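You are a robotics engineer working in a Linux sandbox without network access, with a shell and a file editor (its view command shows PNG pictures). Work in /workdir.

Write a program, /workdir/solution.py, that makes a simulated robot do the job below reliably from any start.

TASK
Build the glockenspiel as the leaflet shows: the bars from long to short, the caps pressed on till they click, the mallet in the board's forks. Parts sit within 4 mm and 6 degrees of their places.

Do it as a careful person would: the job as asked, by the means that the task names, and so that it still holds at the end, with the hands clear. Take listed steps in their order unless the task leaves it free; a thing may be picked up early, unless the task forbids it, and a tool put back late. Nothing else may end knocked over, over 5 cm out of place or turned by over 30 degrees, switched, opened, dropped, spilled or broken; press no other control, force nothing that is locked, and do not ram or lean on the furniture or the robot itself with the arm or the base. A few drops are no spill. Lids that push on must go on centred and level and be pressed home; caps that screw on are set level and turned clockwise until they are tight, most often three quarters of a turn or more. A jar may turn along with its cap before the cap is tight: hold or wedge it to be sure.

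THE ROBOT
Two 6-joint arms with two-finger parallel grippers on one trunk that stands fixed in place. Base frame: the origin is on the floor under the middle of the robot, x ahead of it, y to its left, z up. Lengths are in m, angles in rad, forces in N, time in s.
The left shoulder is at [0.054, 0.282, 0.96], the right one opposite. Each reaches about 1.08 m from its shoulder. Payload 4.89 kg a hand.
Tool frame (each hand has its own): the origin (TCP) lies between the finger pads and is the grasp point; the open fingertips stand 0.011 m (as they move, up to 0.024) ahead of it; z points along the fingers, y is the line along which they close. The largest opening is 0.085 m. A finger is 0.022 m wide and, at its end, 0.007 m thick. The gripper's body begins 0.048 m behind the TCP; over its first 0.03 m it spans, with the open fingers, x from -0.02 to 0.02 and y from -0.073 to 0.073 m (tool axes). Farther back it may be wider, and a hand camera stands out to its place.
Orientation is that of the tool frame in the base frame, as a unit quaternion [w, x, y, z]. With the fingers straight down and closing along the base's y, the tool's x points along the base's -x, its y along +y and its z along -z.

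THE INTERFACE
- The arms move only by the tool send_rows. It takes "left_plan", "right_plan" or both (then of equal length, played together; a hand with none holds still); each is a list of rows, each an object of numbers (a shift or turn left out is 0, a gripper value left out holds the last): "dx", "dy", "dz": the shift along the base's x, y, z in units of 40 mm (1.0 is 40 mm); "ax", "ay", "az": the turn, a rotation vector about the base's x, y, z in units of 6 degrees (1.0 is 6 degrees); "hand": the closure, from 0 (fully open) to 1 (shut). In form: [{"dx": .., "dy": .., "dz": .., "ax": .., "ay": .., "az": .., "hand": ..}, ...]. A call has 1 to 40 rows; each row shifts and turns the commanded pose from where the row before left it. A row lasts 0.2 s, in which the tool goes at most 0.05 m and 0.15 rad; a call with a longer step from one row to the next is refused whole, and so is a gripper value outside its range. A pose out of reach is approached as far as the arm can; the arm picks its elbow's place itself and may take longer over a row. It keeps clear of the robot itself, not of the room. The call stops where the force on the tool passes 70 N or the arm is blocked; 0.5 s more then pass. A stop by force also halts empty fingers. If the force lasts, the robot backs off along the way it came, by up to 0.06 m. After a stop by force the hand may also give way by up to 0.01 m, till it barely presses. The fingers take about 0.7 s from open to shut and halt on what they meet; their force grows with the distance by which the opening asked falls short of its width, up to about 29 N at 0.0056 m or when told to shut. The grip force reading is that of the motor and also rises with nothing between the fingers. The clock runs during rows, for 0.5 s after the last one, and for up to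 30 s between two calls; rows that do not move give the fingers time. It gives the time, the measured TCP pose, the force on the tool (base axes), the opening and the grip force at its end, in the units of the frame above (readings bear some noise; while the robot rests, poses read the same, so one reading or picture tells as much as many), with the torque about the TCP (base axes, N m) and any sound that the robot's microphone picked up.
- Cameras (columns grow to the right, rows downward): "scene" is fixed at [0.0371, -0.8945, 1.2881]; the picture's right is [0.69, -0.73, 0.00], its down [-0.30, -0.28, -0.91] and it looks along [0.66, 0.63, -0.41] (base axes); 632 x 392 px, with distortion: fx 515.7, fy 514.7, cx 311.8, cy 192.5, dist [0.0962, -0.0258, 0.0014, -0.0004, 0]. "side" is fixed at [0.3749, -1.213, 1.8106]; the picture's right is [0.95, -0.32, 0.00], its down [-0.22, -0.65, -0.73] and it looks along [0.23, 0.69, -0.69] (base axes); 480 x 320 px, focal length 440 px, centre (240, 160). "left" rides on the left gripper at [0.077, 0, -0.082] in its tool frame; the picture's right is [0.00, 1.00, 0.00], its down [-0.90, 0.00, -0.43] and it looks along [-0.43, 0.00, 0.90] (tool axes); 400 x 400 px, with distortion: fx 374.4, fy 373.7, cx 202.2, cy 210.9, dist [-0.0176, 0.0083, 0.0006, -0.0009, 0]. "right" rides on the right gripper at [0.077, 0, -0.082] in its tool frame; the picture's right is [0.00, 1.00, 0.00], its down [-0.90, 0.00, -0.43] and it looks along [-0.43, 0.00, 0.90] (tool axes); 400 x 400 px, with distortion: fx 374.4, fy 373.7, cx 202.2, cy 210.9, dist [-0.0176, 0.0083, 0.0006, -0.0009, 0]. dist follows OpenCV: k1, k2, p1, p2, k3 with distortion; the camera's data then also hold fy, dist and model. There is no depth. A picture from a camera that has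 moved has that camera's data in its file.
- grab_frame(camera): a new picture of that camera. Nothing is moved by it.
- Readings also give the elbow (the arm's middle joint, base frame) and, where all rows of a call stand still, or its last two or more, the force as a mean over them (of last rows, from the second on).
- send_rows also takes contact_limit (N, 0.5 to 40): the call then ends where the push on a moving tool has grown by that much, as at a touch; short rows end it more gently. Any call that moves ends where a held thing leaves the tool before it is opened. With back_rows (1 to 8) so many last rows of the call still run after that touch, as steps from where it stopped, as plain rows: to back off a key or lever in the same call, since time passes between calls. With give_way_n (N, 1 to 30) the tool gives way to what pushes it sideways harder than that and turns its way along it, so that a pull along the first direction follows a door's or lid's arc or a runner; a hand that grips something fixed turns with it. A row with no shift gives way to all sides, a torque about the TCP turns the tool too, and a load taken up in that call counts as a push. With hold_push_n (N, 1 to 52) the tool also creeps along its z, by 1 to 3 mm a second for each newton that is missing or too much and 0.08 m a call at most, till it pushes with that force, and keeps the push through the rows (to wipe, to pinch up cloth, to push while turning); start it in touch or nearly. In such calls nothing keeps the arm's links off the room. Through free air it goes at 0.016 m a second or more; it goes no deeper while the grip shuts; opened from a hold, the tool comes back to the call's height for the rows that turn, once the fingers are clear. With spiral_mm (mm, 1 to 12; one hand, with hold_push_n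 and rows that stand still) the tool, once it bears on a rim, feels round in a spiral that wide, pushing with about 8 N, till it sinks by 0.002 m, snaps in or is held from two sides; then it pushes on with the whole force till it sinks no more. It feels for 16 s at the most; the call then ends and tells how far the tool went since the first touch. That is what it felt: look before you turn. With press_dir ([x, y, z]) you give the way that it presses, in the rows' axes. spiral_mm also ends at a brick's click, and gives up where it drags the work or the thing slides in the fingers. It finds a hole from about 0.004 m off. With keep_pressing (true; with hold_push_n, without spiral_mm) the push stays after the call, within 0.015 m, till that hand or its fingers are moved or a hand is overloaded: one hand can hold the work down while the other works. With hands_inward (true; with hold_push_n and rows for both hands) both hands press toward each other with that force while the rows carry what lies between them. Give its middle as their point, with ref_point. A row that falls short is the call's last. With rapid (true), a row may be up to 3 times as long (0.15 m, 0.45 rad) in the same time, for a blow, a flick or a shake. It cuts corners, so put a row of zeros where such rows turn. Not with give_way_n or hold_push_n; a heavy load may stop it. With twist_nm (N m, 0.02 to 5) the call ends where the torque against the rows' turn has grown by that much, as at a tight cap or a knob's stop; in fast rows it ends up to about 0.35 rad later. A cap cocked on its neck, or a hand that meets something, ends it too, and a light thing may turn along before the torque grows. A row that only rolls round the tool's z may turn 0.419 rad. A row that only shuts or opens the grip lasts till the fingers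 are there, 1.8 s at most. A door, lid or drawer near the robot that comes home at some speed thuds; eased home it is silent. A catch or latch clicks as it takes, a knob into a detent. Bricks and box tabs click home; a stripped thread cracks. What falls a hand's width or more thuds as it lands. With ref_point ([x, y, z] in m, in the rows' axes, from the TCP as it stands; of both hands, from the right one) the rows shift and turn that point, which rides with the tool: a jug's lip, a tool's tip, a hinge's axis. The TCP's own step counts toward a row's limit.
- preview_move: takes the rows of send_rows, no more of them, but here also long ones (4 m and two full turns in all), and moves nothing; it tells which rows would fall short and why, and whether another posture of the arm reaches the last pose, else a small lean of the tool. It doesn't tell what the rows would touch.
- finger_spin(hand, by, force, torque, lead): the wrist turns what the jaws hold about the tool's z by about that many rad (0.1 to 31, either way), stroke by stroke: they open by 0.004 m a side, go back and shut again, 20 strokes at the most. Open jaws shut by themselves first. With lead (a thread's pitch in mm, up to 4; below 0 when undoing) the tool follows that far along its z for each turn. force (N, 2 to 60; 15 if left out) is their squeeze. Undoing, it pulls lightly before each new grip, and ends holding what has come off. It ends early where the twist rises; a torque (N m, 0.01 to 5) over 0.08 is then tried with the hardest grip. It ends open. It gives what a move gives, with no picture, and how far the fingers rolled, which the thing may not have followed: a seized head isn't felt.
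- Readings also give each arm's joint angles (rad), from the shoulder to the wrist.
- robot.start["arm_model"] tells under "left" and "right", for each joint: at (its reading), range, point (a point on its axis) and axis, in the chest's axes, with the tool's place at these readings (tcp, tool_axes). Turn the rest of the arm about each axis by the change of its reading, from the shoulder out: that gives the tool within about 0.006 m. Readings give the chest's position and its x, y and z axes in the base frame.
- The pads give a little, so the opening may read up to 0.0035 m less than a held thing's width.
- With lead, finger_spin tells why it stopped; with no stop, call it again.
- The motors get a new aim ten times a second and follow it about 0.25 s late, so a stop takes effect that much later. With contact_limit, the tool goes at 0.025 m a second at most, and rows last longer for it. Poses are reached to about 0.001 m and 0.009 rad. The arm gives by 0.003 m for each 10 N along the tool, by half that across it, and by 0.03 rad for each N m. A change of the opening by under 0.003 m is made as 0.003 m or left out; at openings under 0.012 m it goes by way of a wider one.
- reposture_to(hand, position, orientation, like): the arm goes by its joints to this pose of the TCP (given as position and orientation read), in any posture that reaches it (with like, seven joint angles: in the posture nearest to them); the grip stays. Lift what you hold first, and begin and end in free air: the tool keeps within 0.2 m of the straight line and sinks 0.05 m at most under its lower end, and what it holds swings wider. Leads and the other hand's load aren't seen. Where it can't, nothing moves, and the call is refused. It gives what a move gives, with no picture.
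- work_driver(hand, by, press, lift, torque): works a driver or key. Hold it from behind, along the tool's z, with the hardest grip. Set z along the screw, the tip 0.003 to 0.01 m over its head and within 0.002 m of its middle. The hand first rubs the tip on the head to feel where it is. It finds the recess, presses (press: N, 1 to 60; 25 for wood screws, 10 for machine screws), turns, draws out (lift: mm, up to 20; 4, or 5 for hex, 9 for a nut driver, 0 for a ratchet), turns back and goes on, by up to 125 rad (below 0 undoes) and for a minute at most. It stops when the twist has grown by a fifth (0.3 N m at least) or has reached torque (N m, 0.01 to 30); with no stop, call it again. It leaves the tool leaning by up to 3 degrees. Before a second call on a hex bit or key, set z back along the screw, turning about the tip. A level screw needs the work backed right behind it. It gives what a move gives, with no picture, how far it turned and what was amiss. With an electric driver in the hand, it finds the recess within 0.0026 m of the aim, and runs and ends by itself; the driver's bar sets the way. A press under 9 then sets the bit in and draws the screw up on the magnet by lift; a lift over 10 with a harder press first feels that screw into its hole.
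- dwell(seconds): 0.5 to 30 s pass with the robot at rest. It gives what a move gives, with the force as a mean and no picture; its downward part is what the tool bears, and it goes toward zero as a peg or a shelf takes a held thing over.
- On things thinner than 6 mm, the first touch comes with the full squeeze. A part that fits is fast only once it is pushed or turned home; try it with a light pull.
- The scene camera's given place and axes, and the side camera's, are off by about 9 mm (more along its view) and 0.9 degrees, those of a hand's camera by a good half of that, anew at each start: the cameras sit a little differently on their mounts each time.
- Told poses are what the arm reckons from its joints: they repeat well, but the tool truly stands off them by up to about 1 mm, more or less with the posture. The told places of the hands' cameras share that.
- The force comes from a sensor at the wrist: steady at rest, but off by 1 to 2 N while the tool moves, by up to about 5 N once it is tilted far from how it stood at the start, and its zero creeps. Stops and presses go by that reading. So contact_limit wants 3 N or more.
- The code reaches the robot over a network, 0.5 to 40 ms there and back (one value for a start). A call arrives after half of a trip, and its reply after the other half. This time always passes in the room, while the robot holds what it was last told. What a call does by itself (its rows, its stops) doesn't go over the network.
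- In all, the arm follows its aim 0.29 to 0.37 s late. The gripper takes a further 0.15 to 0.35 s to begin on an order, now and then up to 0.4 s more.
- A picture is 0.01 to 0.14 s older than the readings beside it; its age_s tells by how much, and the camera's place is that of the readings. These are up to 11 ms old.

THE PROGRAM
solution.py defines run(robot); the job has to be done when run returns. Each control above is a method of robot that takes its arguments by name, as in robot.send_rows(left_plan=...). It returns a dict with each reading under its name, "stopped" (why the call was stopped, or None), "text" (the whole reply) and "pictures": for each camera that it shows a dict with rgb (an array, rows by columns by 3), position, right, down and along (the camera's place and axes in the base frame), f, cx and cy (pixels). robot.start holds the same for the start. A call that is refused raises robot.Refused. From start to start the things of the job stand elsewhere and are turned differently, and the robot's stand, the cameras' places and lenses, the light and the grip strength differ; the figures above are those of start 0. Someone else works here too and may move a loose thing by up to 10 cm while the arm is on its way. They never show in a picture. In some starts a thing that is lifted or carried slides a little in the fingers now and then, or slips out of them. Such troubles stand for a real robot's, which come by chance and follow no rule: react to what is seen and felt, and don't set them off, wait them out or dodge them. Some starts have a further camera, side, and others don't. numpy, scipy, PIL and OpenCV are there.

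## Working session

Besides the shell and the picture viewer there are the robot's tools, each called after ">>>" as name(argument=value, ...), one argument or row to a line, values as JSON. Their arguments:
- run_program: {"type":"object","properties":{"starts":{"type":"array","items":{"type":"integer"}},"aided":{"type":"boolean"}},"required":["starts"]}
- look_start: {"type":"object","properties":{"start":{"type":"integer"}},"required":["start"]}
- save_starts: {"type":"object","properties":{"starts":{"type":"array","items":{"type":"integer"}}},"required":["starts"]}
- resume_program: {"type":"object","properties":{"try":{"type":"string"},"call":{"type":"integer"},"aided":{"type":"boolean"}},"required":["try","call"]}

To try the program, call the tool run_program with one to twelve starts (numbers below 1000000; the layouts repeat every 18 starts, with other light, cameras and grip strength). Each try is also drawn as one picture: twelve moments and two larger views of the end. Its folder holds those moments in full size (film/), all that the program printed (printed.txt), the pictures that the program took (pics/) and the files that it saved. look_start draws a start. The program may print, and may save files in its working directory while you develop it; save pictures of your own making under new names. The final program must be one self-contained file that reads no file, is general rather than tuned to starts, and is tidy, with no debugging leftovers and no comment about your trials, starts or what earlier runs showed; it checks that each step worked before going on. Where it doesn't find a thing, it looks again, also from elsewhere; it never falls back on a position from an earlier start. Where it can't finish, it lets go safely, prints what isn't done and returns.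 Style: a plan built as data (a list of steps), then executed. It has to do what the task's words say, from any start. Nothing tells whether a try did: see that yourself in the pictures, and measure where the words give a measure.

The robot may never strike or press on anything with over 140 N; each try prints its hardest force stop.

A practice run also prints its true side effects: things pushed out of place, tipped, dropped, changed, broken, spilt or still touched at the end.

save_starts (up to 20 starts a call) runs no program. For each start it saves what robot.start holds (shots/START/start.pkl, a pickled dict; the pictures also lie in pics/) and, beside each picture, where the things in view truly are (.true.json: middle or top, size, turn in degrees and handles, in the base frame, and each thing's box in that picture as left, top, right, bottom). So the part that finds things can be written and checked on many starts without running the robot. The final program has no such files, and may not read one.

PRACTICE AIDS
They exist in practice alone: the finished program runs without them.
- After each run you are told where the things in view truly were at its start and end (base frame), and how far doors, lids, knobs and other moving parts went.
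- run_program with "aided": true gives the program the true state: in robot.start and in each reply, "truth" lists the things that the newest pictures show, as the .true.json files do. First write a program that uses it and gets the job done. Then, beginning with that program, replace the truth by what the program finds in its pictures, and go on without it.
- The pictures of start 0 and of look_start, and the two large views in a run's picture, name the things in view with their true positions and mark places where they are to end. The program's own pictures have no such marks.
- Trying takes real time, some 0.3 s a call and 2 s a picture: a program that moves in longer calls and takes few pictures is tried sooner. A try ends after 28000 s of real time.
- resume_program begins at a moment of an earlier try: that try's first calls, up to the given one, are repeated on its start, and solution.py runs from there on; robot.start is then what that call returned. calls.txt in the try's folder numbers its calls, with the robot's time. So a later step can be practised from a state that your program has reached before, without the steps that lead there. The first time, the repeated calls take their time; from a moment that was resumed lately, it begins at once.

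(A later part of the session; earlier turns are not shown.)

```bash
cd /workdir && cat src/c_vision.py src/d_finding.py
```

```text
# ---------------------------------------------------------------- pictures

# Hue (degrees), its half range, and the saturations over which a pixel comes to count as that colour.
COLOURS = {
    "red": (-2, 13, 0.25, 0.45), "orange": (22, 9, 0.45, 0.62), "yellow": (54, 13, 0.12, 0.28),
    "green": (130, 28, 0.18, 0.32), "teal": (180, 18, 0.2, 0.38), "blue": (222, 16, 0.28, 0.45),
    "purple": (273, 18, 0.18, 0.32), "pink": (320, 27, 0.07, 0.17), "wood": (36, 19, 0.12, 0.27),
}


def ramp(values, low, high):
    return np.clip((values - low) / (high - low), 0, 1)


def grey_balance(pictures):
    """Channel gains that make the greyish parts of these pictures grey."""
    pixels = np.vstack([picture["rgb"][::3, ::3].reshape(-1, 3) for picture in pictures]).astype(np.float32)
    pixels = pixels[(pixels.min(1) > 50) & (pixels.max(1) < 245)]
    gains = np.ones(3, np.float32)
    for limit in (0.25, 0.15, 0.1):
        scaled = pixels * gains
        grey = pixels[np.ptp(scaled, axis=1) < limit * scaled.max(1)]
        if len(grey):
            middle = np.median(grey / grey.mean(1, keepdims=True), axis=0)
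            gains = 1 / middle
    return gains


@dataclass
class Camera:
    """What is learnt about a camera: its true pose relative to the told one, and its colour cast."""
    offset: np.ndarray = field(default_factory=pose)
    gains: np.ndarray = field(default_factory=lambda: np.ones(3, np.float32))


class View:
    """A picture. `free` masks the pixels that nothing close to the lens hides."""

    def __init__(self, picture, camera):
        self.picture, self.camera = picture, camera
        self.told = told_pose(picture)
        self.focal = np.array([picture["f"], picture.get("fy", picture["f"])])
        self.middle = np.array([picture["cx"], picture["cy"]])
        self.dist = picture.get("dist", np.zeros(5))
        self.free = np.ones(picture["rgb"].shape[:2], np.float32)
        self.cues = {}

    @property
    def pose(self):
        return self.told @ self.camera.offset

    @property
    def eye(self):
        return self.pose[:3, 3]

    def project(self, points):
        """Pixels of points in the base frame; far outside the picture for those not ahead of the lens."""
        local = apply(inverse(self.pose), points)
        flat = np.clip(local[..., :2] / np.maximum(local[..., 2:], 1e-4), -1.2, 1.2)
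        x, y = flat[..., 0], flat[..., 1]
        k1, k2, p1, p2, k3 = self.dist
        r2 = x * x + y * y
        radial = 1 + r2 * (k1 + r2 * (k2 + r2 * k3))
        bent = np.stack([x * radial + 2 * p1 * x * y + p2 * (r2 + 2 * x * x),
                         y * radial + p1 * (r2 + 2 * y * y) + 2 * p2 * x * y], -1)
        return bent * self.focal + self.middle

    def rays(self, pixels):
        """Directions in the base frame along which these pixels look."""
        flat = (pixels - self.middle) / self.focal
        flat /= 1 + self.dist[0] * np.sum(flat ** 2, axis=1, keepdims=True)
        return unit(np.c_[flat, np.ones(len(flat))]) @ self.pose[:3, :3].T

    def behind(self, room):
        """This view, less the pixels that these boxes hide."""
        rows, columns = self.free.shape
        pixels = np.stack(np.meshgrid(np.arange(0.5, columns, 2), np.arange(0.5, rows, 2)), -1)
        mask = hidden(self.eye + self.rays(pixels.reshape(-1, 2)), self.eye, room).reshape(pixels.shape[:2])
        view = copy(self)
        view.free = self.free * (1 - cv2.resize(cv2.dilate(np.uint8(mask), np.ones((3, 3))), (columns, rows)))
        return view

    @cached_property
    def rgb(self):
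        return np.float32(self.picture["rgb"]) / 255 * self.camera.gains

    @cached_property
    def linear(self):
        """The picture in linear light, in which blurred edges keep their places."""
        return self.rgb ** 2.2

    @cached_property
    def hsv(self):
        return cv2.split(cv2.cvtColor(cv2.GaussianBlur(self.rgb, (0, 0), 0.7), cv2.COLOR_RGB2HSV))

    def cue(self, name):
        """An image that is higher inside an edge of this kind than outside it."""
        if name not in self.cues:
            hue, saturation, value = self.hsv
            if name in COLOURS:
                middle, half, low, high = COLOURS[name]
                off = np.abs((hue - middle + 180) % 360 - 180)
                image = ramp(half - off, -4, 4) * ramp(saturation, low, high) * ramp(value, 0.04, 0.1)
            elif name == "warm":
                red, _, blue = cv2.split(cv2.GaussianBlur(self.rgb, (0, 0), 0.7) + 0.02)
                image = 2.5 * np.log(red / blue)
            elif name == "black":
                around = cv2.medianBlur(np.uint8(np.clip(value, 0, 1) * 255), 61) / 255
                image = ramp(-value / (around + 0.01), -0.75, -0.55) * ramp(-saturation, -0.45, -0.3)
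            else:
                image = -1.5 * np.log(value + 0.04)
            self.cues[name] = image.astype(np.float32)
        return self.cues[name]


def told_pose(picture):
    matrix = pose(picture["position"])
    matrix[:3, :3] = Rotation.from_matrix(np.array([picture[k] for k in ("right", "down", "along")]).T).as_matrix()
    return matrix


def sample(image, pixels):
    """The image's values at a two-dimensional array of pixels; 0 outside it."""
    return cv2.remap(image, pixels.astype(np.float32), None, cv2.INTER_LINEAR)


# ---------------------------------------------------------------- fitting outlines to pictures

def find_edges(view, pixels, normals, cue, reach):
    """How far out along each normal the edge lies (pixels), whether one is there, and whether it could be seen."""
    steps = np.arange(-reach - 2, reach + 2.01, 0.5)
    track = pixels[:, None] + steps[None, :, None] * normals[:, None]
    sideways = normals[:, None, ::-1] * (1, -1)

    def profile(image):
        return sum(sample(image, track + k * sideways) for k in (-1, 0, 1)) / 3

    colour, inside, clear = profile(view.linear), profile(view.cue(cue)), sample(view.free, track) > 0.99
    change = np.linalg.norm(colour[:, 2:] - colour[:, :-2], axis=2)
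    strength = change[:, 3:-3]
    if cue == "any":
        drop = 3.5 * strength / (colour.mean(2)[:, 4:-4] + 0.02)
    else:
        drop = inside[:, 1:-7] - inside[:, 7:-1]
    steps = steps[4:-4]
    usable = clear[:, :-8] & clear[:, 8:]
    score = usable * np.clip(drop, 0, 1) * strength ** 0.3 * np.exp(-0.5 * (steps / reach) ** 2)
    rows, best = np.arange(len(pixels)), score.argmax(1)
    around = np.arange(-2, 3)
    weights = change[rows[:, None], best[:, None] + 3 + around] ** 3 + 1e-9
    offset = steps[best] + 0.5 * weights @ around / weights.sum(1)
    visible = usable[:, len(steps) // 2]
    return offset, visible & (drop[rows, best] > 0.25) & (score[rows, best] > 0), visible


@dataclass
class Sighting:
    """The edges of one outline that were found in one view."""
    points: np.ndarray
    normals: np.ndarray
    pixels: np.ndarray
    weights: np.ndarray
    visible: int

    def misses(self, view, frame):
        return np.sum((self.pixels - view.project(apply(frame, self.points))) * self.normals, axis=1)

    def slopes(self, view, frame):
        """How the outline moves across its edges with small moves of the part and of the camera."""
        places = apply(frame, self.points)
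        at = view.project(places)
        slope = np.stack([np.sum((view.project(places + 1e-5 * axis) - at) * self.normals, axis=1)
                          for axis in np.eye(3)], axis=1) / 1e-5
        by_part, by_camera = slope @ frame[:3, :3], -slope @ view.pose[:3, :3]
        return (np.c_[by_part, np.cross(self.points, by_part)],
                np.c_[by_camera, np.cross(apply(inverse(view.pose), places), by_camera)])


def sight(view, outline, frame, reach):
    eye = apply(inverse(frame), view.eye)
    by_cue = {}
    for shape in outline:
        for *edge, cue in shape.edges(eye):
            if len(edge[0]):
                by_cue.setdefault(cue, []).append(edge)
    found, visible_count = [(np.zeros((0, 3)), np.zeros((0, 2)), np.zeros((0, 2)), np.zeros(0))], 0
    for cue, edges in by_cue.items():
        points, directions, outwards = (np.vstack(column) for column in zip(*edges))
        pixels = view.project(apply(frame, points))
        along = view.project(apply(frame, points + 1e-4 * directions)) - pixels
        outward = view.project(apply(frame, points + 1e-4 * outwards)) - pixels
        normals = unit(along)[:, ::-1] * (1, -1)
        normals *= np.sign(np.sum(normals * outward, axis=1))[:, None]
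        offset, there, visible = find_edges(view, pixels, normals, cue, reach)
        weights = np.minimum(1, np.linalg.norm(along, axis=1) * EDGE_STEP / 1e-4 / 5)
        found.append([column[there] for column in (points, normals, pixels + offset[:, None] * normals, weights)])
        visible_count += visible.sum()
    return Sighting(*(np.concatenate(column) for column in zip(*found)), visible_count)


def slack(shift, turn):
    """How far a pose may be off along and about its own axes (one standard deviation; mm and degrees)."""
    return np.r_[mm(*shift), np.multiply(turn, DEG)]


@dataclass
class Fit:
    """An outline whose pose is to be measured in some views, starting from a guess."""
    outline: list
    guess: np.ndarray
    slack: np.ndarray
    views: list
    pose: np.ndarray = None
    support: float = 0.0
    count: int = 0

    def good(self, support=0.72, count=15):
        return self.support >= support and self.count >= count


def difference(guess, actual):
    between = inverse(guess) @ actual
    return np.r_[between[:3, 3], turn_of(between)]


CAMERA_SLACK = slack((5, 5, 5), (0.6, 0.6, 0.6))


def solve(fits, reaches=(8, 5, 3, 2), camera=None):
    """Fit the poses, and with them the camera's offset if a camera is given, by robust least squares."""
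    size = 6 * len(fits) + 6
    for fit in fits:
        fit.pose = fit.guess if fit.pose is None else fit.pose
    for reach in reaches:
        seen = [(index, view, sight(view, fit.outline, fit.pose, reach))
                for index, fit in enumerate(fits) for view in fit.views]
        for scale in (reach, reach / 2, reach / 3):
            normal, pull = np.zeros((size, size)), np.zeros(size)
            priors = [(fit.slack, difference(fit.guess, fit.pose)) for fit in fits]
            priors.append((CAMERA_SLACK, difference(np.eye(4), camera.offset)) if camera else (np.full(6, 1e-9), 0))
            for index, (spread, off) in enumerate(priors):
                block = slice(6 * index, 6 * index + 6)
                normal[block, block] += np.diag(spread ** -2.0)
                pull[block] -= off / spread ** 2
            for index, view, sighting in seen:
                misses = sighting.misses(view, fits[index].pose)
                weights = sighting.weights / (1 + (misses / scale) ** 2) ** 2
                slopes = np.hstack(sighting.slopes(view, fits[index].pose))
                columns = np.r_[6 * index:6 * index + 6, size - 6:size]
                normal[np.ix_(columns, columns)] += slopes.T @ (slopes * weights[:, None])
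                pull[columns] += slopes.T @ (weights * misses)
            steps = np.linalg.solve(normal, pull).reshape(-1, 2, 3)
            for fit, step in zip(fits, steps):
                fit.pose = fit.pose @ pose(*step)
            if camera:
                camera.offset = camera.offset @ pose(*steps[-1])
    for index, fit in enumerate(fits):
        own = [(view, sighting) for i, view, sighting in seen if i == index]
        fit.count = sum(int(np.sum(np.abs(sighting.misses(view, fit.pose)) < 1.2)) for view, sighting in own)
        fit.support = fit.count / max(1, sum(sighting.visible for _, sighting in own))
    return fits


def measure(outline, guess, spread, views, reaches=(8, 5, 3, 2)):
    return solve([Fit(outline, guess, spread, views)], reaches)[0]


# ---------------------------------------------------------------- finding parts

def top_view(views, cue, centre, reach, cell):
    """A level grid round `centre`, and the cue on it as the views show it; near views count most."""
    ticks = np.arange(-reach, reach, cell)
    grid = centre + np.stack([*np.meshgrid(ticks, ticks), np.zeros((len(ticks),) * 2)], -1)
    total, weight = np.zeros((2, *grid.shape[:2]), np.float32)
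    for view in views:
        pixels = view.project(grid)
        share = sample(view.free, pixels) / np.sum((grid - view.eye) ** 2, axis=-1) ** 3
        total += share * sample(view.cue(cue), pixels)
        weight += share
    return grid, total / np.maximum(weight, 1e-3)


def stencil(patch, yaw, cell):
    """Weights that take the mean over a rim round a patch from the mean over the patch."""
    rim = max(6 * MM, patch.width / 12)
    count = int(np.hypot(patch.length / 2 + rim, patch.width / 2 + rim) / cell) + 2
    x, y = np.meshgrid(*[np.arange(-count, count + 1) * cell] * 2)
    along, across = x * np.cos(yaw) + y * np.sin(yaw), y * np.cos(yaw) - x * np.sin(yaw)
    if patch.length == patch.width:
        beyond = np.hypot(x, y) - patch.width / 2
    else:
        beyond = np.maximum(np.abs(along) - patch.length / 2, np.abs(across) - patch.width / 2)
    inner, outer = ramp(-beyond, -cell / 2, cell / 2), (beyond > rim / 3) * (beyond < rim * 4 / 3)
    return np.float32(inner / inner.sum() - outer / outer.sum())


def spot(patch, views, centre, reach, most=3, least=0.25):
    """The poses round `centre`, at its height, at which the patch shows best in the views."""
    cell = np.clip(reach / 230, 1.5 * MM, 3 * MM) if patch.width < 0.1 else 4 * MM
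    grid, image = top_view(views, patch.colour, centre + patch.height * UP, reach, cell)
    best, best_yaw = np.full(image.shape, -1, np.float32), np.zeros(image.shape)
    for yaw in np.arange(0, np.pi, 4 * DEG) if patch.length > patch.width else [0.0]:
        score = cv2.filter2D(image, -1, stencil(patch, yaw, cell), borderType=cv2.BORDER_CONSTANT)
        best_yaw[score > best] = yaw
        best = np.maximum(best, score)
    poses = []
    while len(poses) < most and best.max() > least:
        peak = np.unravel_index(best.argmax(), best.shape)
        poses.append(level(grid[peak] - patch.height * UP, best_yaw[peak]))
        best[apart(grid, grid[peak]) < max(patch.width, patch.length / 4)] = -1
    return poses


def showing(views, place, most=3):
    """The nearest of the views that have this place in their picture, or nearly."""
    views = [view for view in views if np.all(np.abs(view.project(place) - view.middle) < 1.1 * view.middle)]
    return sorted(views, key=lambda view: np.linalg.norm(view.eye - place))[:most]


def stick_yaw(ball, views):
    """The direction from which a stick runs into the ball at this place."""
    yaws, along = np.arange(0, 2 * np.pi, DEG), np.arange(14, 190, 2) * MM
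    ahead, aside = (np.array([heading(yaw + turn) for yaw in yaws])[:, None] for turn in (0, np.pi / 2))
    score = np.zeros(len(yaws))
    for view in views:
        left, middle, right = (view.project(ball - along[:, None] * ahead + side * 6 * MM * aside) for side in (-1, 0, 1))
        change = [np.linalg.norm(sample(view.rgb, middle) - sample(view.rgb, flank), axis=2) for flank in (left, right)]
        score += np.mean(sample(view.cue("wood"), middle) * np.minimum(np.minimum(*change), 0.1), axis=1)
    return yaws[score.argmax()]


def forks_ahead(board, views):
    """The board's pose, turned half round if its forks are on the other side."""
    def roughness(frame):
        places = apply(frame, mm(*[[(x + dx, FORK_Y + dy, BOARD_TOP) for dx, dy in product(range(-11, 12), repeat=2)]
                                   for x in (-FORK_X, FORK_X)]))
        values = []
        for view in views:
            pixels = view.project(places)
            clear = sample(view.free, pixels).min(1) > 0.5
            values += list(sample(view.cue("dark"), pixels).std(1)[clear])
        return np.median(values) if values else 0.0

    return max((board @ level((0, 0, 0), turn) for turn in HALF_TURNS), key=roughness)


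def standing_points(first, second):
    """Places of the marks that two views have in common."""
    sift = cv2.SIFT_create(contrastThreshold=0.02)
    marks = [sift.detectAndCompute(cv2.resize(view.picture["rgb"], None, fx=2, fy=2, interpolation=cv2.INTER_CUBIC), None)
             for view in (first, second)]
    if min(len(points) for points, _ in marks) < 10:
        return np.zeros((0, 3))
    pairs = [(a.queryIdx, a.trainIdx) for a, b in cv2.BFMatcher().knnMatch(marks[0][1], marks[1][1], k=2)
             if a.distance < 0.75 * b.distance]
    rays = [view.rays(np.array([points[pair[k]].pt for pair in pairs]).reshape(-1, 2) / 2 - 0.25)
            for k, (view, (points, _)) in enumerate(zip((first, second), marks))]
    across, base = np.cross(*rays), second.eye - first.eye
    depth = np.sum(np.cross(base, rays[1]) * across, axis=1) / np.sum(across ** 2, axis=1)
    sound = (np.abs(unit(across) @ base) < 3 * MM) & (depth > 0.2) & (depth < 1.0)
    return (first.eye + depth[:, None] * rays[0])[sound]


def leaflet_room(points, table):
    """The room of the sheet on which most of these points lie, down to the table."""
    points = points[points[:, 2] > table + 30 * MM]
    if len(points) < 20:
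        return []
    triples = points[np.random.default_rng(0).integers(len(points), size=(200, 3))]
    normals = unit(np.cross(triples[:, 1] - triples[:, 0], triples[:, 2] - triples[:, 0]))
    near = np.abs(np.einsum("tpk,tk->tp", points - triples[:, :1], normals)) < 5 * MM
    sheet = points[near[(near.sum(1) * normals.any(1)).argmax()]]
    normal = np.linalg.svd(sheet - sheet.mean(0), full_matrices=False)[2][2]
    normal *= -np.sign(normal @ (sheet.mean(0) * (1, 1, 0)))
    across = unit(np.cross(UP, normal))
    frame = pose(sheet.mean(0))
    frame[:3, :3] = np.c_[across, np.cross(normal, across), normal]
    low, high = (np.percentile(apply(inverse(frame), sheet), share, axis=0) for share in (0.5, 99.5))
    foot = (table - frame[2, 3]) / frame[2, 1]
    margin = 20 * MM
    return [(frame, np.array([(low[0] - margin, high[0] + margin), (foot - 0.05, high[1] + margin), (-0.1, 2 * MM)]))]
```

```bash
cd /workdir && cat src/e_arms.py src/f_grasps.py
```

```text
# ---------------------------------------------------------------- the arms

ROW_SHIFT, ROW_TURN, CALL_ROWS = 40 * MM, 6 * DEG, 40
FLANGE, WRIST_SIDE, WRIST_AHEAD = 0.242, 0.134, 0.1
MOST_STRETCH, MOST_ROLL = 0.808, 160 * DEG
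USUAL_TABLE = 0.72  # only where the search begins: each arm measures the table's height for itself


class Trouble(Exception):
    """Something went wrong that another try may mend."""


def between(start, end, share):
    """The pose this share of the way from one pose to another."""
    matrix = pose(turn=share * turn_of(end @ inverse(start))) @ start
    matrix[:3, 3] = start[:3, 3] + share * (end - start)[:3, 3]
    return matrix


def rows_between(start, end, pace):
    """Rows that lead straight from one pose to another; at pace 1 they are as long as is still smooth."""
    shift, turn = (end - start)[:3, 3] / ROW_SHIFT, turn_of(end @ inverse(start)) / ROW_TURN
    count = int(max(np.linalg.norm(shift), np.linalg.norm(turn) / 1.25) / pace) + 1
    return [dict(zip(("dx", "dy", "dz", "ax", "ay", "az"), (np.r_[shift, turn] / count).tolist()))] * count


class Arm:
    """One arm with its gripper and camera."""

    def __init__(self, robot, side):
        self.robot, self.side, self.reading = robot, side, robot.start
        self.sign = 1 if side == "left" else -1
        self.base = np.add(robot.start["chest position"], robot.start["arm_model"][side]["point"][0])
        self.camera, self.table = Camera(), USUAL_TABLE
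        self.mount = inverse(self.tool) @ told_pose(robot.start["pictures"][side])

    def read(self, name):
        return self.reading[f"{self.side}_{name}"]

    @property
    def tool(self):
        return pose(self.read("position"), Rotation.from_quat(np.roll(self.read("orientation"), -1)).as_rotvec())

    @property
    def opening(self):
        return self.read("width")

    def posture(self, tool):
        """How far the arm is stretched, and its wrist rolled, with the tool at this pose."""
        wrist = tool[:3, 3] - FLANGE * tool[:3, 2] - self.base
        swing = np.arctan2(wrist[1], wrist[0]) + self.sign * np.arcsin(min(1, WRIST_SIDE / np.hypot(*wrist[:2])))
        link = unit(np.cross(tool[:3, 2], heading(swing + np.pi / 2)))
        forearm_end = wrist - WRIST_AHEAD * link
        return np.hypot(forearm_end @ heading(swing), forearm_end[2]), np.arctan2(link @ tool[:3, 1], -link @ tool[:3, 0])

    def reaches(self, tool):
        stretch, roll = self.posture(tool)
        return stretch < MOST_STRETCH and abs(roll) < MOST_ROLL

    def bearing(self, place):
        return np.arctan2(*(place - self.base)[1::-1])

    def send(self, rows, **options):
        """Play the rows; tells why they were stopped, if they were."""
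        for first in range(0, len(rows), CALL_ROWS):
            plan = {f"{self.side}_plan": rows[first:first + CALL_ROWS]}
            self.reading = self.robot.send_rows(**plan, **options)
            if self.reading["stopped"]:
                return self.reading["stopped"]
        return None

    def move(self, *poses, pace=1.0, opening=None, **options):
        """Go straight from pose to pose, setting the opening on the way if one is given."""
        rows = [row for leg in zip((self.tool, *poses), poses) for row in rows_between(*leg, pace)]
        if opening is not None:
            rows[0] = {**rows[0], "hand": 1 - opening / FULL_OPENING}
        return self.send(rows, **options)

    def grip(self, opening):
        self.send([{"hand": 1 - opening / FULL_OPENING}])

    def look(self):
        picture = self.robot.grab_frame(camera=self.side)["pictures"][self.side]
        return View(picture, self.camera).behind([(self.tool, box) for box in finger_boxes(self.opening)])

    def settle(self, target, points):
        """Go to the target from above, again and again, till these points of the tool's frame are right over their places."""
        for _ in range(5):
            self.move(raised(target, 8 * MM) @ pose(turn=np.array([0.7, 0.7, 1.2]) * DEG), target)
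            if apart(apply(self.tool, points), apply(target, points)).max() < 0.35 * MM:
                return

    def parking(self, swing):
        """A pose close to the arm's base and high up, in this direction or farther out."""
        swing = self.sign * max(self.sign * swing, 5 * DEG)
        return shifted(stance(swing), self.base + 0.38 * heading(swing) + 0.17 * UP)

    def viewpoint(self, target, distance, yaw, lean, cant=0.0):
        """The tool pose at which the camera has the target in the clear middle of its picture."""
        tool = stance(yaw, lean, cant)
        return shifted(tool, target - apply(tool @ self.mount, (0, -0.08 * distance, distance)))


# ---------------------------------------------------------------- choosing a grasp

LEANS = np.arange(0, 46, 5) * DEG
CANTS = np.array([0, -12, 12, -22, 22]) * DEG
SPARES = mm(16, 9)
RELEASE_SPARE = 7 * MM
# A bar is let go this far over its seat, since the fingers are as thick as the gap to the next bar.
DROPS = {"rail": 0.0, "bar": 7.5 * MM, "cap": 0.0, "mallet": 0.5 * MM}


@dataclass
class Grasp:
    """`held` is the part's pose in the tool frame; the turns say which of its like sides is taken and seated."""
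    arm: Arm
    held: np.ndarray
    opening: float
    pick_turn: float
    seat_turn: float


def grip_pose(hold, lean, cant, offset, facing, floor):
    """The tool's pose in a part's frame, with the covered piece of the pads centred on it and the tips over the floor."""
    tool = stance(facing, lean, cant)
    pad = apply(tool, [(x, 0, tip_reach(hold.width) - back) for x in np.linspace(-PAD_HALF, PAD_HALF, 12)
                       for back in np.linspace(0, PAD_LENGTH, 39)])
    sag = hold.width / 2 * abs(np.sin(cant))
    height = max(hold.low - 0.5 * sag, floor + 1.5 * sag + 1.2 * MM) - pad[:, 2].min()
    covered = pad[pad[:, 2] + height < max(hold.high, pad[:, 2].min() + height + MM)].mean(0)
    return shifted(tool, (offset - covered[0], -covered[1], height))


def crowding(tool, opening, room):
    """A cost for how near the hand comes to things; infinite if it would touch one."""
    gap = gaps(carried(tool, hand_room(opening)), room).min(0)
    return np.inf if gap.min() < 0.3 * MM else 12 * np.sum(ramp(-gap, -6 * MM, 0) ** 2)


def strain(arm, tool):
    """A cost for how awkward a pose is for the arm; infinite if it is out of reach."""
    stretch, roll = arm.posture(raised(tool, 30 * MM))
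    if stretch > MOST_STRETCH or abs(roll) > MOST_ROLL:
        return np.inf
    return 25 * ramp(stretch, 0.775, MOST_STRETCH) + 10 * stretch + 4 * roll ** 2


def best_turn(arm, frame, turns, grip, openings, room):
    """Cost, turn and opening with which the arm gets best at a part that lies at this pose."""
    tools = [frame @ level((0, 0, 0), turn) @ grip for turn in turns]
    options = [(strain(arm, tool) + 5 * rank, turn, opening, tool)
               for turn, tool in zip(turns, tools) for rank, opening in enumerate(openings)]
    best = np.inf, None, None
    for cost, turn, opening, tool in sorted(options, key=lambda option: option[0]):
        if cost < best[0]:
            best = min(best, (cost + crowding(tool, opening, room), turn, opening), key=lambda option: option[0])
    return best


def plan_grasp(part, goal, arms, room):
    """The easiest grasp by which one arm can take the part and bring it to the goal; None if there is none."""
    hold = part.hold
    cants = CANTS if part.kind in ("bar", "mallet") else CANTS[:1]
    facings = HALF_TURNS if part.kind == "mallet" else (0.0,)
    liked_lean = 15 * DEG if part.kind == "bar" else 5 * DEG
    ways = [((0.5 * abs(lean - liked_lean) + 3 * abs(cant)) / DEG + 0.2 * abs(offset - hold.offsets[0]) / MM,
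             (lean, cant, offset, facing)) for lean, cant, offset, facing in product(LEANS, cants, hold.offsets, facings)]
    best_cost, best = np.inf, None
    for (cost, way), arm in product(sorted(ways), arms):
        if cost >= best_cost:
            break
        grip = grip_pose(hold, *way, floor=arm.table - part.pose[2, 3])
        if min(gaps([(grip, box) for box in BODY_BOXES], part.room(np.eye(4))).flat) < 2 * MM:
            continue
        seat_cost, seat_turn, _ = best_turn(arm, raised(goal, DROPS[part.kind]), hold.turns, grip,
                                            [hold.width + RELEASE_SPARE], room)
        if cost + seat_cost < best_cost:
            pick_cost, pick_turn, opening = best_turn(arm, part.pose, hold.turns, grip, hold.width + SPARES, room)
            if cost + seat_cost + pick_cost < best_cost:
                best_cost, best = cost + seat_cost + pick_cost, Grasp(arm, inverse(grip), opening, pick_turn, seat_turn)
    return best
```

```bash
cd /workdir && cat src/g_bench.py src/h_build.py build.py d_log.py dev.py
```

```text
# ---------------------------------------------------------------- the bench: what lies where

CRUISE = 62 * MM
# Looks: the place (ahead of the board, toward the arm's side, up), the camera's distance, its yaw and lean in degrees.
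BOARD_LOOKS = [((0, 0, 0), 0.45, 0, 0), ((0, 0.03, 0), 0.33, -50, 10), ((-0.05, 0, 0), 0.3, 0, 30),
               ((0, 0, 0), 0.33, 70, 10), ((-0.14, 0, 0), 0.33, 25, -15)]
SIDE_LOOKS = [((-0.08, 0.24, 0), 0.42, 30, -5), ((0.1, 0.24, 0), 0.42, 0, 0), ((0.12, 0.47, 0), 0.42, 10, 0),
              ((-0.08, 0.47, 0), 0.42, -20, -5)]
LEAFLET_LOOKS = [((0.27, 0, 0.1), 0.6, 5, 30), ((0.27, 0, 0.1), 0.6, 22, 30)]

FOUND_SLACK = slack((4, 4, 4), (2, 2, 3))
ROUND_SLACK = slack((4, 4, 0.5), (0.1, 0.1, 0.1))
BOARD_SLACK = slack((3, 3, 1), (0.1, 0.1, 1))
PLAY_SLACK = slack((0.5, 0.5, 0.1), (0.02, 0.02, 0.15))
WIDE = (14, 9, 5, 3, 2)


class Bench:
    """The arms, and what is known of the things on the table."""

    def __init__(self, robot):
        self.robot = robot
        self.arms = [Arm(robot, side) for side in ("left", "right")]
        self.board, self.mallet = make_board(), make_mallet()
        self.rails = [make_rail("red", 1), make_rail("green", -1)]
        self.bars = [make_bar(index) for index in range(8)]
        self.caps = [make_cap(index) for index in range(8)]
        self.parts = [*self.rails, *self.bars, *self.caps, self.mallet]
        self.leaflet = []
        self.busy = None

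    @property
    def table(self):
        return (self.busy or self.arms[0]).table

    @property
    def built(self):
        return [self.board] + [part for part in self.parts if part.fitted]

    def room(self, without=None):
        """The room that everything known takes, but for one part."""
        room = [(raised(np.eye(4), self.table), np.array([(-2, 2), (-2, 2), (-0.1, 0)]))] + self.leaflet
        for part in [self.board] + self.parts:
            if part.pose is not None:
                room += part.room() if part is not without else []
                if not part.fitted and abs(part.pose[2, 3] - self.table - part.rests[0]) < 3 * MM:
                    room += [(part.pose, box) for box in part.rack]
        return room

    # ------------------------------------------------------------ getting about

    def park(self, arm):
        known = self.board.pose is not None
        swing = arm.bearing(self.board.pose[:3, 3]) + arm.sign * 35 * DEG if known else arm.bearing(arm.tool[:3, 3])
        self.travel(arm, arm.parking(swing), opening=FULL_OPENING)
        self.busy = None

    def over(self, tool, load=(), height=CRUISE):
        """The tool pose, raised as far as needed to have the hand and its load this high over the table."""
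        lowest = min(apply(frame, corners(box))[:, 2].min() for frame, box in carried(tool, hand_room(0) + list(load)))
        return raised(tool, max(0, self.table + height - lowest))

    def travel(self, arm, target, load=(), opening=None):
        """Go up, across and down to the target, by a way that is in reach and clear of the leaflet."""
        if self.busy not in (None, arm):
            self.park(self.busy)
        self.busy = arm
        start, end = self.over(arm.tool, load), self.over(target, load)
        shape = hand_room(arm.opening) + list(load)

        def fault(middle):
            way = [between(*leg, share) for leg in ((start, middle), (middle, end)) for share in np.arange(1, 6) / 6]
            near = [gaps(carried(tool, shape), self.leaflet).min() < 10 * MM for tool in way if self.leaflet]
            return sum(not arm.reaches(tool) for tool in way) + 10 * sum(near)

        half = between(start, end, 0.5)
        inward = -heading(arm.bearing(half[:3, 3]))
        middles = [pose(half[:3, 3] + pull * inward, turn_of(level((0, 0, 0), turn) @ half))
                   for turn in HALF_TURNS for pull in (0, 0.05, 0.1, 0.15, 0.2)]
        middle = middles[0] if fault(middles[0]) == 0 else min(middles, key=fault)
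        if start[2, 3] > arm.tool[2, 3] + 3 * MM:
            arm.move(start, pace=0.5)
        stopped = arm.move(middle, end, target, pace=0.6 if load else 1.0, opening=opening)
        if stopped or np.linalg.norm((arm.tool - target)[:3, 3]) > 10 * MM:
            raise Trouble(f"the {arm.side} arm didn't get through ({stopped or 'it fell short'})")

    def look_at(self, arm, target, distance, yaw=0.0, lean=0.0):
        """A view of the target, as near to the wished direction as the arm gets; None if it can't be had."""
        for more in np.arange(0, 46 * DEG - lean, 5 * DEG):
            tool = arm.viewpoint(target, distance, arm.bearing(target) + yaw * (1 - more / (70 * DEG)), lean + more)
            if arm.reaches(tool) and crowding(tool, FULL_OPENING, self.room()) == 0:
                self.travel(arm, tool, opening=FULL_OPENING)
                return arm.look()
        return None

    def tour(self, arm, looks, centre, turn=0.0):
        """Views for a list of looks round `centre`, all turned by `turn`."""
        frame = level((*centre[:2], arm.table), np.arctan2(centre[1], centre[0]))
        views = [self.look_at(arm, apply(frame, np.multiply(place, (1, arm.sign, 1))), distance,
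                              arm.sign * yaw * DEG + turn, lean * DEG) for place, distance, yaw, lean in looks]
        return [view for view in views if view]

    def nearer_arm(self, place):
        return min(self.arms, key=lambda arm: apart(arm.base, place) - 0.1 * (arm is self.busy))

    # ------------------------------------------------------------ the first survey

    def board_guesses(self):
        """Places where the board may be, the likeliest first: from the scene camera, then all over the hands' range."""
        picture = self.robot.grab_frame(camera="scene")["pictures"]["scene"]
        view = View(picture, Camera(gains=grey_balance([picture])))
        middle = np.mean([self.robot.start[f"{arm.side}_position"] for arm in self.arms], axis=0)
        fits = [measure(self.board.outline, guess, slack((20, 20, 5), (1, 1, 5)), [view], (6, 4, 3, 2))
                for guess in spot(self.board.patch, [view], np.r_[middle[:2], self.table], 0.7, most=5, least=0.1)]
        seen = [fit.pose[:3, 3] for fit in sorted(fits, key=lambda fit: -fit.support) if fit.good(0.5, 50)]
        ahead = np.arctan2(middle[1], middle[0])
        return seen + [0.8 * heading(ahead + turn * DEG) + self.table * UP for turn in (0, 20, -20, 40, -40)]

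    def find_board(self):
        for arm in self.arms:
            self.park(arm)
        for place in self.board_guesses():
            for view in self.tour(self.nearer_arm(place), BOARD_LOOKS[:1], place):
                for guess in spot(self.board.patch, [view], np.r_[place[:2], self.table], 0.4):
                    fit = measure(self.board.outline, guess, slack((10, 10, 20), (1, 1, 3)), [view], WIDE)
                    if fit.good(0.7, 150):
                        self.board.pose = level(fit.pose[:3, 3], yaw_of(fit.pose))
                        for arm in sorted(self.arms, key=lambda arm: arm is not self.busy):
                            self.park(arm)
                        return
        raise Trouble("the board is nowhere to be seen")

    def calibrate(self, arm):
        """Learn the camera's mounting and the table's height from views of the board; gives those views."""
        views = self.tour(arm, BOARD_LOOKS, self.board.pose[:3, 3])
        if len(views) < 3:
            return views
        arm.camera.gains = grey_balance([view.picture for view in views])
        guess = (spot(self.board.patch, views, self.board.pose[:3, 3], 0.35, most=1) or [self.board.pose])[0]
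        fit = Fit(self.board.outline, guess, slack((10, 10, 20), (0.05, 0.05, 3)), views)
        solve([fit], (20, 14, 10, 6, 4, 2, 2), arm.camera)
        if not fit.good(0.8, 600):
            arm.camera.offset = np.eye(4)
            raise Trouble(f"the {arm.side} camera's views of the board don't agree")
        self.board.pose, arm.table = forks_ahead(fit.pose, views), fit.pose[2, 3]
        return views

    def survey(self):
        self.find_board()
        views = []
        for arm in sorted(self.arms, key=lambda arm: apart(arm.base, self.board.pose[:3, 3])):
            views += self.calibrate(arm)
            if not self.leaflet:
                pair = self.tour(arm, LEAFLET_LOOKS, self.board.pose[:3, 3])
                self.leaflet = leaflet_room(standing_points(*pair), arm.table) if len(pair) == 2 else []
            views += self.tour(arm, SIDE_LOOKS, self.board.pose[:3, 3])
        for part in self.parts:
            if part.kind != "cap":
                self.find(part, views, self.board.pose[:3, 3], 0.72, part.rests[:1])
        for cap, fit in zip(self.caps, self.candidates(self.caps[0], views, self.board.pose[:3, 3], 0.72, most=20)):
            cap.pose = fit.pose

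    # ------------------------------------------------------------ loose parts

    def measure_loose(self, part, guess, views, reaches=WIDE):
        piece = Piece(part.outline, np.eye(4), carried(inverse(guess), self.room(without=part)[1:]))
        return measure([piece], guess, ROUND_SLACK if part.kind == "cap" else FOUND_SLACK, views, reaches)

    def candidates(self, part, views, centre, reach, rests=None, most=3):
        """Good fits of the part round `centre` where no other part is known to be, the best first."""
        fits = []
        for rest in part.rests if rests is None else rests:
            for guess in spot(part.patch, views, np.r_[centre[:2], self.table + rest], reach, most):
                near = showing(views, guess[:3, 3])
                if part.kind == "mallet":
                    guess = level(guess[:3, 3], stick_yaw(guess[:3, 3], near)) @ pose(-part.outline[0].centre)
                if near:
                    fits.append(self.measure_loose(part, guess, near, (5, 3, 2) if part.kind == "cap" else WIDE))
        taken = [other.pose[:3, 3] for other in self.parts if other is not part and other.pose is not None]
        for fit in sorted(fits, key=lambda fit: -fit.support * min(1, fit.count / 40)):
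            if fit.good(0.8 if part.kind == "cap" else 0.72) and all(apart(fit.pose[:3, 3], at) > 11 * MM for at in taken):
                taken.append(fit.pose[:3, 3])
                yield fit

    def find(self, part, views, centre, reach, rests=None):
        fit = next(self.candidates(part, views, centre, reach, rests, most=8 if part.kind == "cap" else 3), None)
        part.pose = fit.pose if fit else None
        return fit is not None

    def confirm(self, part, view):
        """Measure a loose part in a close view; tells whether it lies where it was thought to."""
        was = part.pose
        guess = level((*was[:2, 3], self.table), yaw_of(was)) if part.kind == "cap" else was
        fit = self.measure_loose(part, guess, [view])
        if fit.good():
            part.pose = fit.pose
            return True
        if not self.find(part, [view], was[:3, 3], 0.2):
            self.search(part, was[:3, 3])
        return False

    def search(self, part, near=None):
        """Look for a part from ever new places, first round `near`, then all over the table."""
        middle = self.board.pose[:3, 3]
        frame = level((*middle[:2], self.table), np.arctan2(middle[1], middle[0]))
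        places = [apply(frame, (ahead, aside, 0)) for ahead in (-0.14, 0.1) for aside in (-0.5, -0.25, 0, 0.25, 0.5)]
        if near is not None:
            places = [np.r_[near[:2], self.table]] + sorted(places, key=lambda place: apart(place, near))
        for (yaw, lean), place in product(((0, -10), (50 * DEG, 0)), places):
            view = self.look_at(self.nearer_arm(place), place, 0.38, yaw, lean * DEG)
            if view and self.find(part, [view], place, 0.35):
                return
        raise Trouble(f"the {part.name} is nowhere to be seen")

    # ------------------------------------------------------------ the instrument

    def piece(self, part, frame):
        """A part of the instrument as an outline in this frame, less what the other parts hide."""
        others = [box for other in self.built if other is not part for box in other.room()]
        return Piece(part.outline, inverse(frame) @ part.pose, carried(inverse(frame), others))

    def track(self, views):
        """Measure the board with all that is on it, then each rail within its play; tells whether it was seen."""
        was = self.board.pose
        fit = measure([self.piece(part, was) for part in self.built], was, BOARD_SLACK, views, WIDE)
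        if not fit.good(0.65, 40):
            return False
        for part in self.built:
            part.pose = fit.pose @ inverse(was) @ part.pose
        for rail in self.rails:
            if rail.fitted:
                fit = measure([self.piece(rail, rail.pose)], rail.pose, PLAY_SLACK, views, (3, 2, 2))
                rail.pose = fit.pose if fit.good(0.6, 20) else rail.pose
        return True

    def goal(self, part):
        """Where the part belongs now: bars and caps go by the pins, the rest by the board."""
        seat = self.board.pose @ part.seat
        if part.kind in ("bar", "cap") and all(rail.fitted for rail in self.rails):
            index = (self.bars if part.kind == "bar" else self.caps).index(part)
            back, front = (apply(rail.pose, mm(PIN_XS[index], 0, FELT_TOP)) for rail in self.rails)
            if part.kind == "cap":
                return level(back + BAR_TOP * MM * UP, yaw_of(seat))
            return level((back + front) / 2, np.arctan2(*(back - front)[1::-1]))
        return seat


# ---------------------------------------------------------------- building

POISE = 22 * MM
TOUCH = 5.0
CAP_PUSH = 48.0
HELD_SLACKS = {"rail": slack((3, 0.7, 1.5), (0.5, 3, 0.5)), "bar": slack((3, 0.7, 1.5), (1.5, 3, 0.7)),
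               "cap": slack((3, 0.7, 0.4), (1, 2, 0.01)), "mallet": slack((3, 0.7, 2), (0.01, 3, 0.7))}
SEATED_SLACK = slack((2, 2, 3), (3, 3, 2))


def turned(frame, turn):
    return frame @ level((0, 0, 0), turn)


class Builder:
    """Takes the parts and fits them, one at a time."""

    def __init__(self, bench):
        self.bench = bench

    def choose(self, part):
        """A grasp for the part; of the caps, which are all alike, the nearest one that can be taken."""
        bench = self.bench
        if part.kind == "cap":
            loose = [cap for cap in bench.caps if not cap.fitted and cap.pose is not None]
            others = sorted(loose, key=lambda cap: apart(cap.pose[:3, 3], bench.goal(part)[:3, 3]))
            for place in [cap.pose for cap in others]:
                other = next(cap for cap in loose + [part] if cap.pose is place)
                part.pose, other.pose = other.pose, part.pose
                grasp = plan_grasp(part, bench.goal(part), bench.arms, bench.room(without=part))
                if grasp:
                    return grasp
        if part.pose is None:
            bench.search(part)
        grasp = plan_grasp(part, bench.goal(part), bench.arms, bench.room(without=part))
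        if grasp is None:
            raise Trouble(f"no hand gets at the {part.name}")
        return grasp

    def pick(self, part):
        bench = self.bench
        for _ in range(4):
            grasp = self.choose(part)
            arm, part.pose = grasp.arm, turned(part.pose, grasp.pick_turn)
            bench.travel(arm, bench.over(part.pose @ inverse(grasp.held)), opening=grasp.opening)
            if bench.confirm(part, arm.look()):
                break
        else:
            raise Trouble(f"the {part.name} doesn't stay where it was seen")
        tool = part.pose @ inverse(grasp.held)
        arm.move(raised(tool, 30 * MM))
        if arm.move(tool, contact_limit=TOUCH):
            raise Trouble(f"the fingers met something on their way to the {part.name}")
        arm.grip(0.0)
        grasp.held = inverse(arm.tool) @ part.pose
        self.check_grip(part, arm)
        self.see_held(part, grasp)
        return grasp

    def check_grip(self, part, arm):
        if not -4.5 * MM < arm.opening - part.hold.width < 3 * MM:
            raise Trouble(f"the {part.name} isn't in the hand")

    def see_held(self, part, grasp):
        """Measure how the part lies in the hand; gives the view, less what the part hides."""
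        arm = grasp.arm
        self.check_grip(part, arm)
        view = arm.look()
        fit = measure(part.outline, arm.tool @ grasp.held, HELD_SLACKS[part.kind], [view], WIDE)
        if not fit.good(0.6, 10):
            raise Trouble(f"the {part.name} doesn't lie in the hand as it should")
        grasp.held = inverse(arm.tool) @ fit.pose
        return view.behind(part.room(fit.pose))

    def tool_for(self, part, grasp, height):
        """The tool pose that has the held part this high over its seat."""
        return raised(turned(self.bench.goal(part), grasp.seat_turn), height) @ inverse(grasp.held)

    def align(self, part, grasp):
        """Bring the held part right over its seat, measuring both in the same pictures."""
        bench, arm = self.bench, grasp.arm
        load = part.room(grasp.held)
        first = self.tool_for(part, grasp, 50 * MM)
        if part.kind == "rail":
            end = apply(turned(bench.goal(part), grasp.seat_turn), mm(-PEG_X, 0, 0))
            first = shifted(first, end - apply(first @ arm.mount, (0, -0.04, 0.24)))
        bench.travel(arm, bench.over(first, load), load)
        views = []
        for _ in range(5):
            views = views[:1] + [self.see_held(part, grasp)]
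            if not bench.track(views):
                raise Trouble("the board isn't where it was")
            target = self.tool_for(part, grasp, POISE)
            ends = apply(grasp.held, corners(part.boxes[0]))
            off = apply(arm.tool, ends) - apply(target, ends)
            if np.abs(off[:, :2]).max() < 0.5 * MM and np.abs(off[:, 2]).max() < 2 * MM:
                return
            if np.abs(off).max() > 40 * MM:
                bench.travel(arm, raised(target, 30 * MM), load)
            arm.settle(target, ends)

    def height_left(self, part, grasp):
        return (grasp.arm.tool @ grasp.held - self.bench.goal(part))[2, 3]

    def lower(self, part, grasp):
        """Lower the part onto its pegs or pins; tells whether it went on."""
        arm, drop = grasp.arm, DROPS[part.kind]
        arm.move(raised(arm.tool, drop - self.height_left(part, grasp)), contact_limit=TOUCH)
        if part.kind == "cap":
            arm.send([{}] * 6, hold_push_n=CAP_PUSH, press_dir=[0, 0, -1], spiral_mm=4)
        return self.height_left(part, grasp) < drop + 4 * MM

    def inspect(self, part, arm, turn):
        """Look at a part just let go; tells whether it sits on its seat."""
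        bench = self.bench
        arm.move(raised(arm.tool, 50 * MM), pace=0.4)
        view = arm.look()
        part.pose = turned(bench.goal(part), turn)
        bench.track([view.behind(part.room())])
        part.pose = goal = turned(bench.goal(part), turn)
        fit = measure([bench.piece(part, goal)], goal, SEATED_SLACK, [view], WIDE)
        off = difference(goal, fit.pose)
        if fit.good(0.6, 10) and np.all(np.abs(off[:3]) < 2.5 * MM) and np.all(np.abs(off[3:5]) < 3 * DEG):
            part.pose = turned(goal @ level((*off[:2], 0), off[5]), -turn)
            part.fitted = True
        else:
            part.pose = fit.pose if fit.good() else None
        return part.fitted

    def fit(self, part):
        grasp = self.pick(part)
        arm = grasp.arm
        part.pose = None
        for _ in range(3):
            self.align(part, grasp)
            if self.lower(part, grasp):
                break
        else:
            raise Trouble(f"the {part.name} won't go on")
        arm.grip(max(part.hold.width + RELEASE_SPARE, 15 * MM))
        if not self.inspect(part, arm, grasp.seat_turn):
            raise Trouble(f"the {part.name} doesn't sit right")


def run(robot):
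    bench = Bench(robot)
    builder = Builder(bench)
    bench.survey()
    for part in bench.parts:
        builder.fit(part)
    bench.park(bench.busy)
import glob,sys
s=''.join(open(f).read() for f in sorted(glob.glob('/workdir/src/*.py')))
for f in sys.argv[1:]: s+='\n\n'+open(f).read()
open('/workdir/solution.py','w').write(s)
# ---- dev recorder
import pickle as _pk, time as _tm, traceback as _tb, sys as _sys
_LOG=open('log.txt','w'); _REC=[]; _N=[0]; _VIEWS=[]
def _l(*a): print(*a,file=_LOG,flush=True)
def _f(T): return '(%.1f %.1f %.1f|y%.1f t%.1f)'%(*(T[:3,3]*1000),np.degrees(yaw_of(T)),np.degrees(tilt_of(T)))
def _d(d): return '(%.2f %.2f %.2f|%.2f %.2f %.2f)'%(*(d[:3]*1000),*np.degrees(d[3:]))
class _Rec:
    def __init__(s,r): s._r=r; s.start=r.start; s.Refused=r.Refused
    def __getattr__(s,n):
        def call(**k):
            r=getattr(s._r,n)(**k); _N[0]+=1
            for c,p in (r.get('pictures') or {}).items(): p['call']=_N[0]
            q=dict(r); q['pictures']={c:{a:b for a,b in p.items() if a!='rgb'} for c,p in (r.get('pictures') or {}).items()}
            _REC.append((n,k,q))
            if n!='grab_frame' and n!='preview_move':
                h='left' if 'left_plan' in k or k.get('hand')=='left' else 'right'; rows=k.get(h+'_plan',[])
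                o={a:b for a,b in k.items() if 'plan' not in a}
                ex={a:b for a,b in r.items() if not a.startswith(('left_','right_','chest')) and a not in('text','pictures','stopped','time_s','truth')}
                _l('   #%d %s %s n%d'%(_N[0],_sys._getframe(3).f_code.co_name,h[0],len(rows)),o or '','t%.0f'%r['time_s'],np.round(np.array(r[h+'_position'])*1000,1),'F',r[h+'_contact_force'],'w%.1f'%(r[h+'_width']*1000),r['stopped'] or '',ex or '')
            return r
        return call
_solve=solve
def solve(fits,*a,**k):
    _solve(fits,*a,**k); fr=_sys._getframe(1)
    while fr.f_code.co_name in('measure','measure_loose','<listcomp>'): fr=fr.f_back
    for f in fits:
        who=fr.f_code.co_name; p=fr.f_locals.get('part'); 
        _VIEWS.append((who,f))if 'KEEP' in globals() else 0
        if who!='candidates' or f.support>0.5: _l('  fit',who,getattr(p,'name','') if who!='track' else len(f.outline),[v.picture.get('call') for v in f.views],_f(f.pose),'d',_d(difference(f.guess,f.pose)),'sup %.2f n%d'%(f.support,f.count))
    if len(a)>1: _l('  camera',_d(difference(np.eye(4),a[1].offset)),a[1].gains)
    return fits
_pg=plan_grasp
def plan_grasp(part,*a,**k):
    t=_tm.process_time(); g=_pg(part,*a,**k)
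    if g is None: _l('plan',part.name,'NONE',_f(part.pose))
    else:
        T=inverse(g.held); _l('plan',part.name,_f(part.pose),g.arm.side,'lean %.0f cant %.0f'%(np.degrees(np.arcsin(-T[2,0])),np.degrees(np.arcsin(T[2,1]))),'x %.0f open %.0f turns %.0f %.0f'%(T[0,3]*1000,g.opening*1000,np.degrees(g.pick_turn),np.degrees(g.seat_turn)),'%.1fs'%(_tm.process_time()-t))
    return g
_ti=Trouble.__init__
def _tinit(s,*a): _l('TROUBLE #%d'%_N[0],*a); _ti(s,*a)
Trouble.__init__=_tinit
_run=run
def run(robot):
    t=_tm.time()
    try: _run(_Rec(robot))
    except BaseException: _l(_tb.format_exc()); print(_tb.format_exc()[-400:])
    finally:
        st=dict(robot.start)
        _pk.dump((st,_REC),open('rec.pkl','wb')); _l('real %.0f cpu %.0f'%(_tm.time()-t,_tm.process_time()))
import glob,pickle,json,os,sys
import numpy as np,cv2
exec(compile(''.join(open(f).read() for f in sorted(glob.glob('/workdir/src/*.py'))),'joined','exec'))
MOUNT=np.eye(4); MOUNT[:3,:3]=Rotation.from_matrix(np.array([[0,1,0],[-0.903,0,-0.43],[-0.43,0,0.903]]).T).as_matrix(); MOUNT[:3,3]=[0.077,0,-0.082]
def mkview(d,cam,w=0.085): return View(d,cam,told_pose(d)@inverse(MOUNT),w)
def draw(view,items,sc=3,mask=False,reach=2,crop=None):
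    im=cv2.resize(np.ascontiguousarray(view.picture['rgb']),None,fx=sc,fy=sc,interpolation=cv2.INTER_CUBIC)
    f=lambda p:tuple(int(round(x)) for x in np.clip((p+0.5)*sc-0.5,-5000,5000))
    fr=view.free
    if mask:
        cs,_=cv2.findContours(cv2.resize((fr<0.5).astype(np.uint8),None,fx=sc,fy=sc,interpolation=cv2.INTER_NEAREST),cv2.RETR_LIST,cv2.CHAIN_APPROX_SIMPLE); cv2.drawContours(im,cs,-1,(0,255,255),1)
    for ol,fp in items:
        eye=apply(inverse(fp),view.eye)
        for s in ol:
            for P,T,N,c in s.edges(eye):
                for a,b in zip(view.project(apply(fp,P-T*0.0005)),view.project(apply(fp,P+T*0.0005))): cv2.line(im,f(a),f(b),(0,255,0),1)
        if reach:
            for p in sight(view,ol,fp,reach).pixels: cv2.circle(im,f(p),1,(255,0,255),-1)
    if crop is not None:
        x0,y0,x1,y1=[int(c*sc) for c in crop]; im=im[y0:y1,x0:x1]
    return im
def save(ims,cols,out='/workdir/v/a.png'):
    h=max(i.shape[0] for i in ims);w=max(i.shape[1] for i in ims)
    W=np.zeros((h*((len(ims)+cols-1)//cols),w*cols,3),np.uint8)
    for k,i in enumerate(ims): W[(k//cols)*h:(k//cols)*h+i.shape[0],(k%cols)*w:(k%cols)*w+i.shape[1]]=i
    cv2.imwrite(out,W[...,::-1])
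def fmt(T): return '(%.1f %.1f %.1f | yaw %.2f tilt %.2f)'%(*(T[:3,3]*1000),np.degrees(yaw_of(T)),np.degrees(tilt_of(T)))
def fd(d): return '(%.2f %.2f %.2f | %.2f %.2f %.2f)'%(*(d[:3]*1000),*np.degrees(d[3:]))
```

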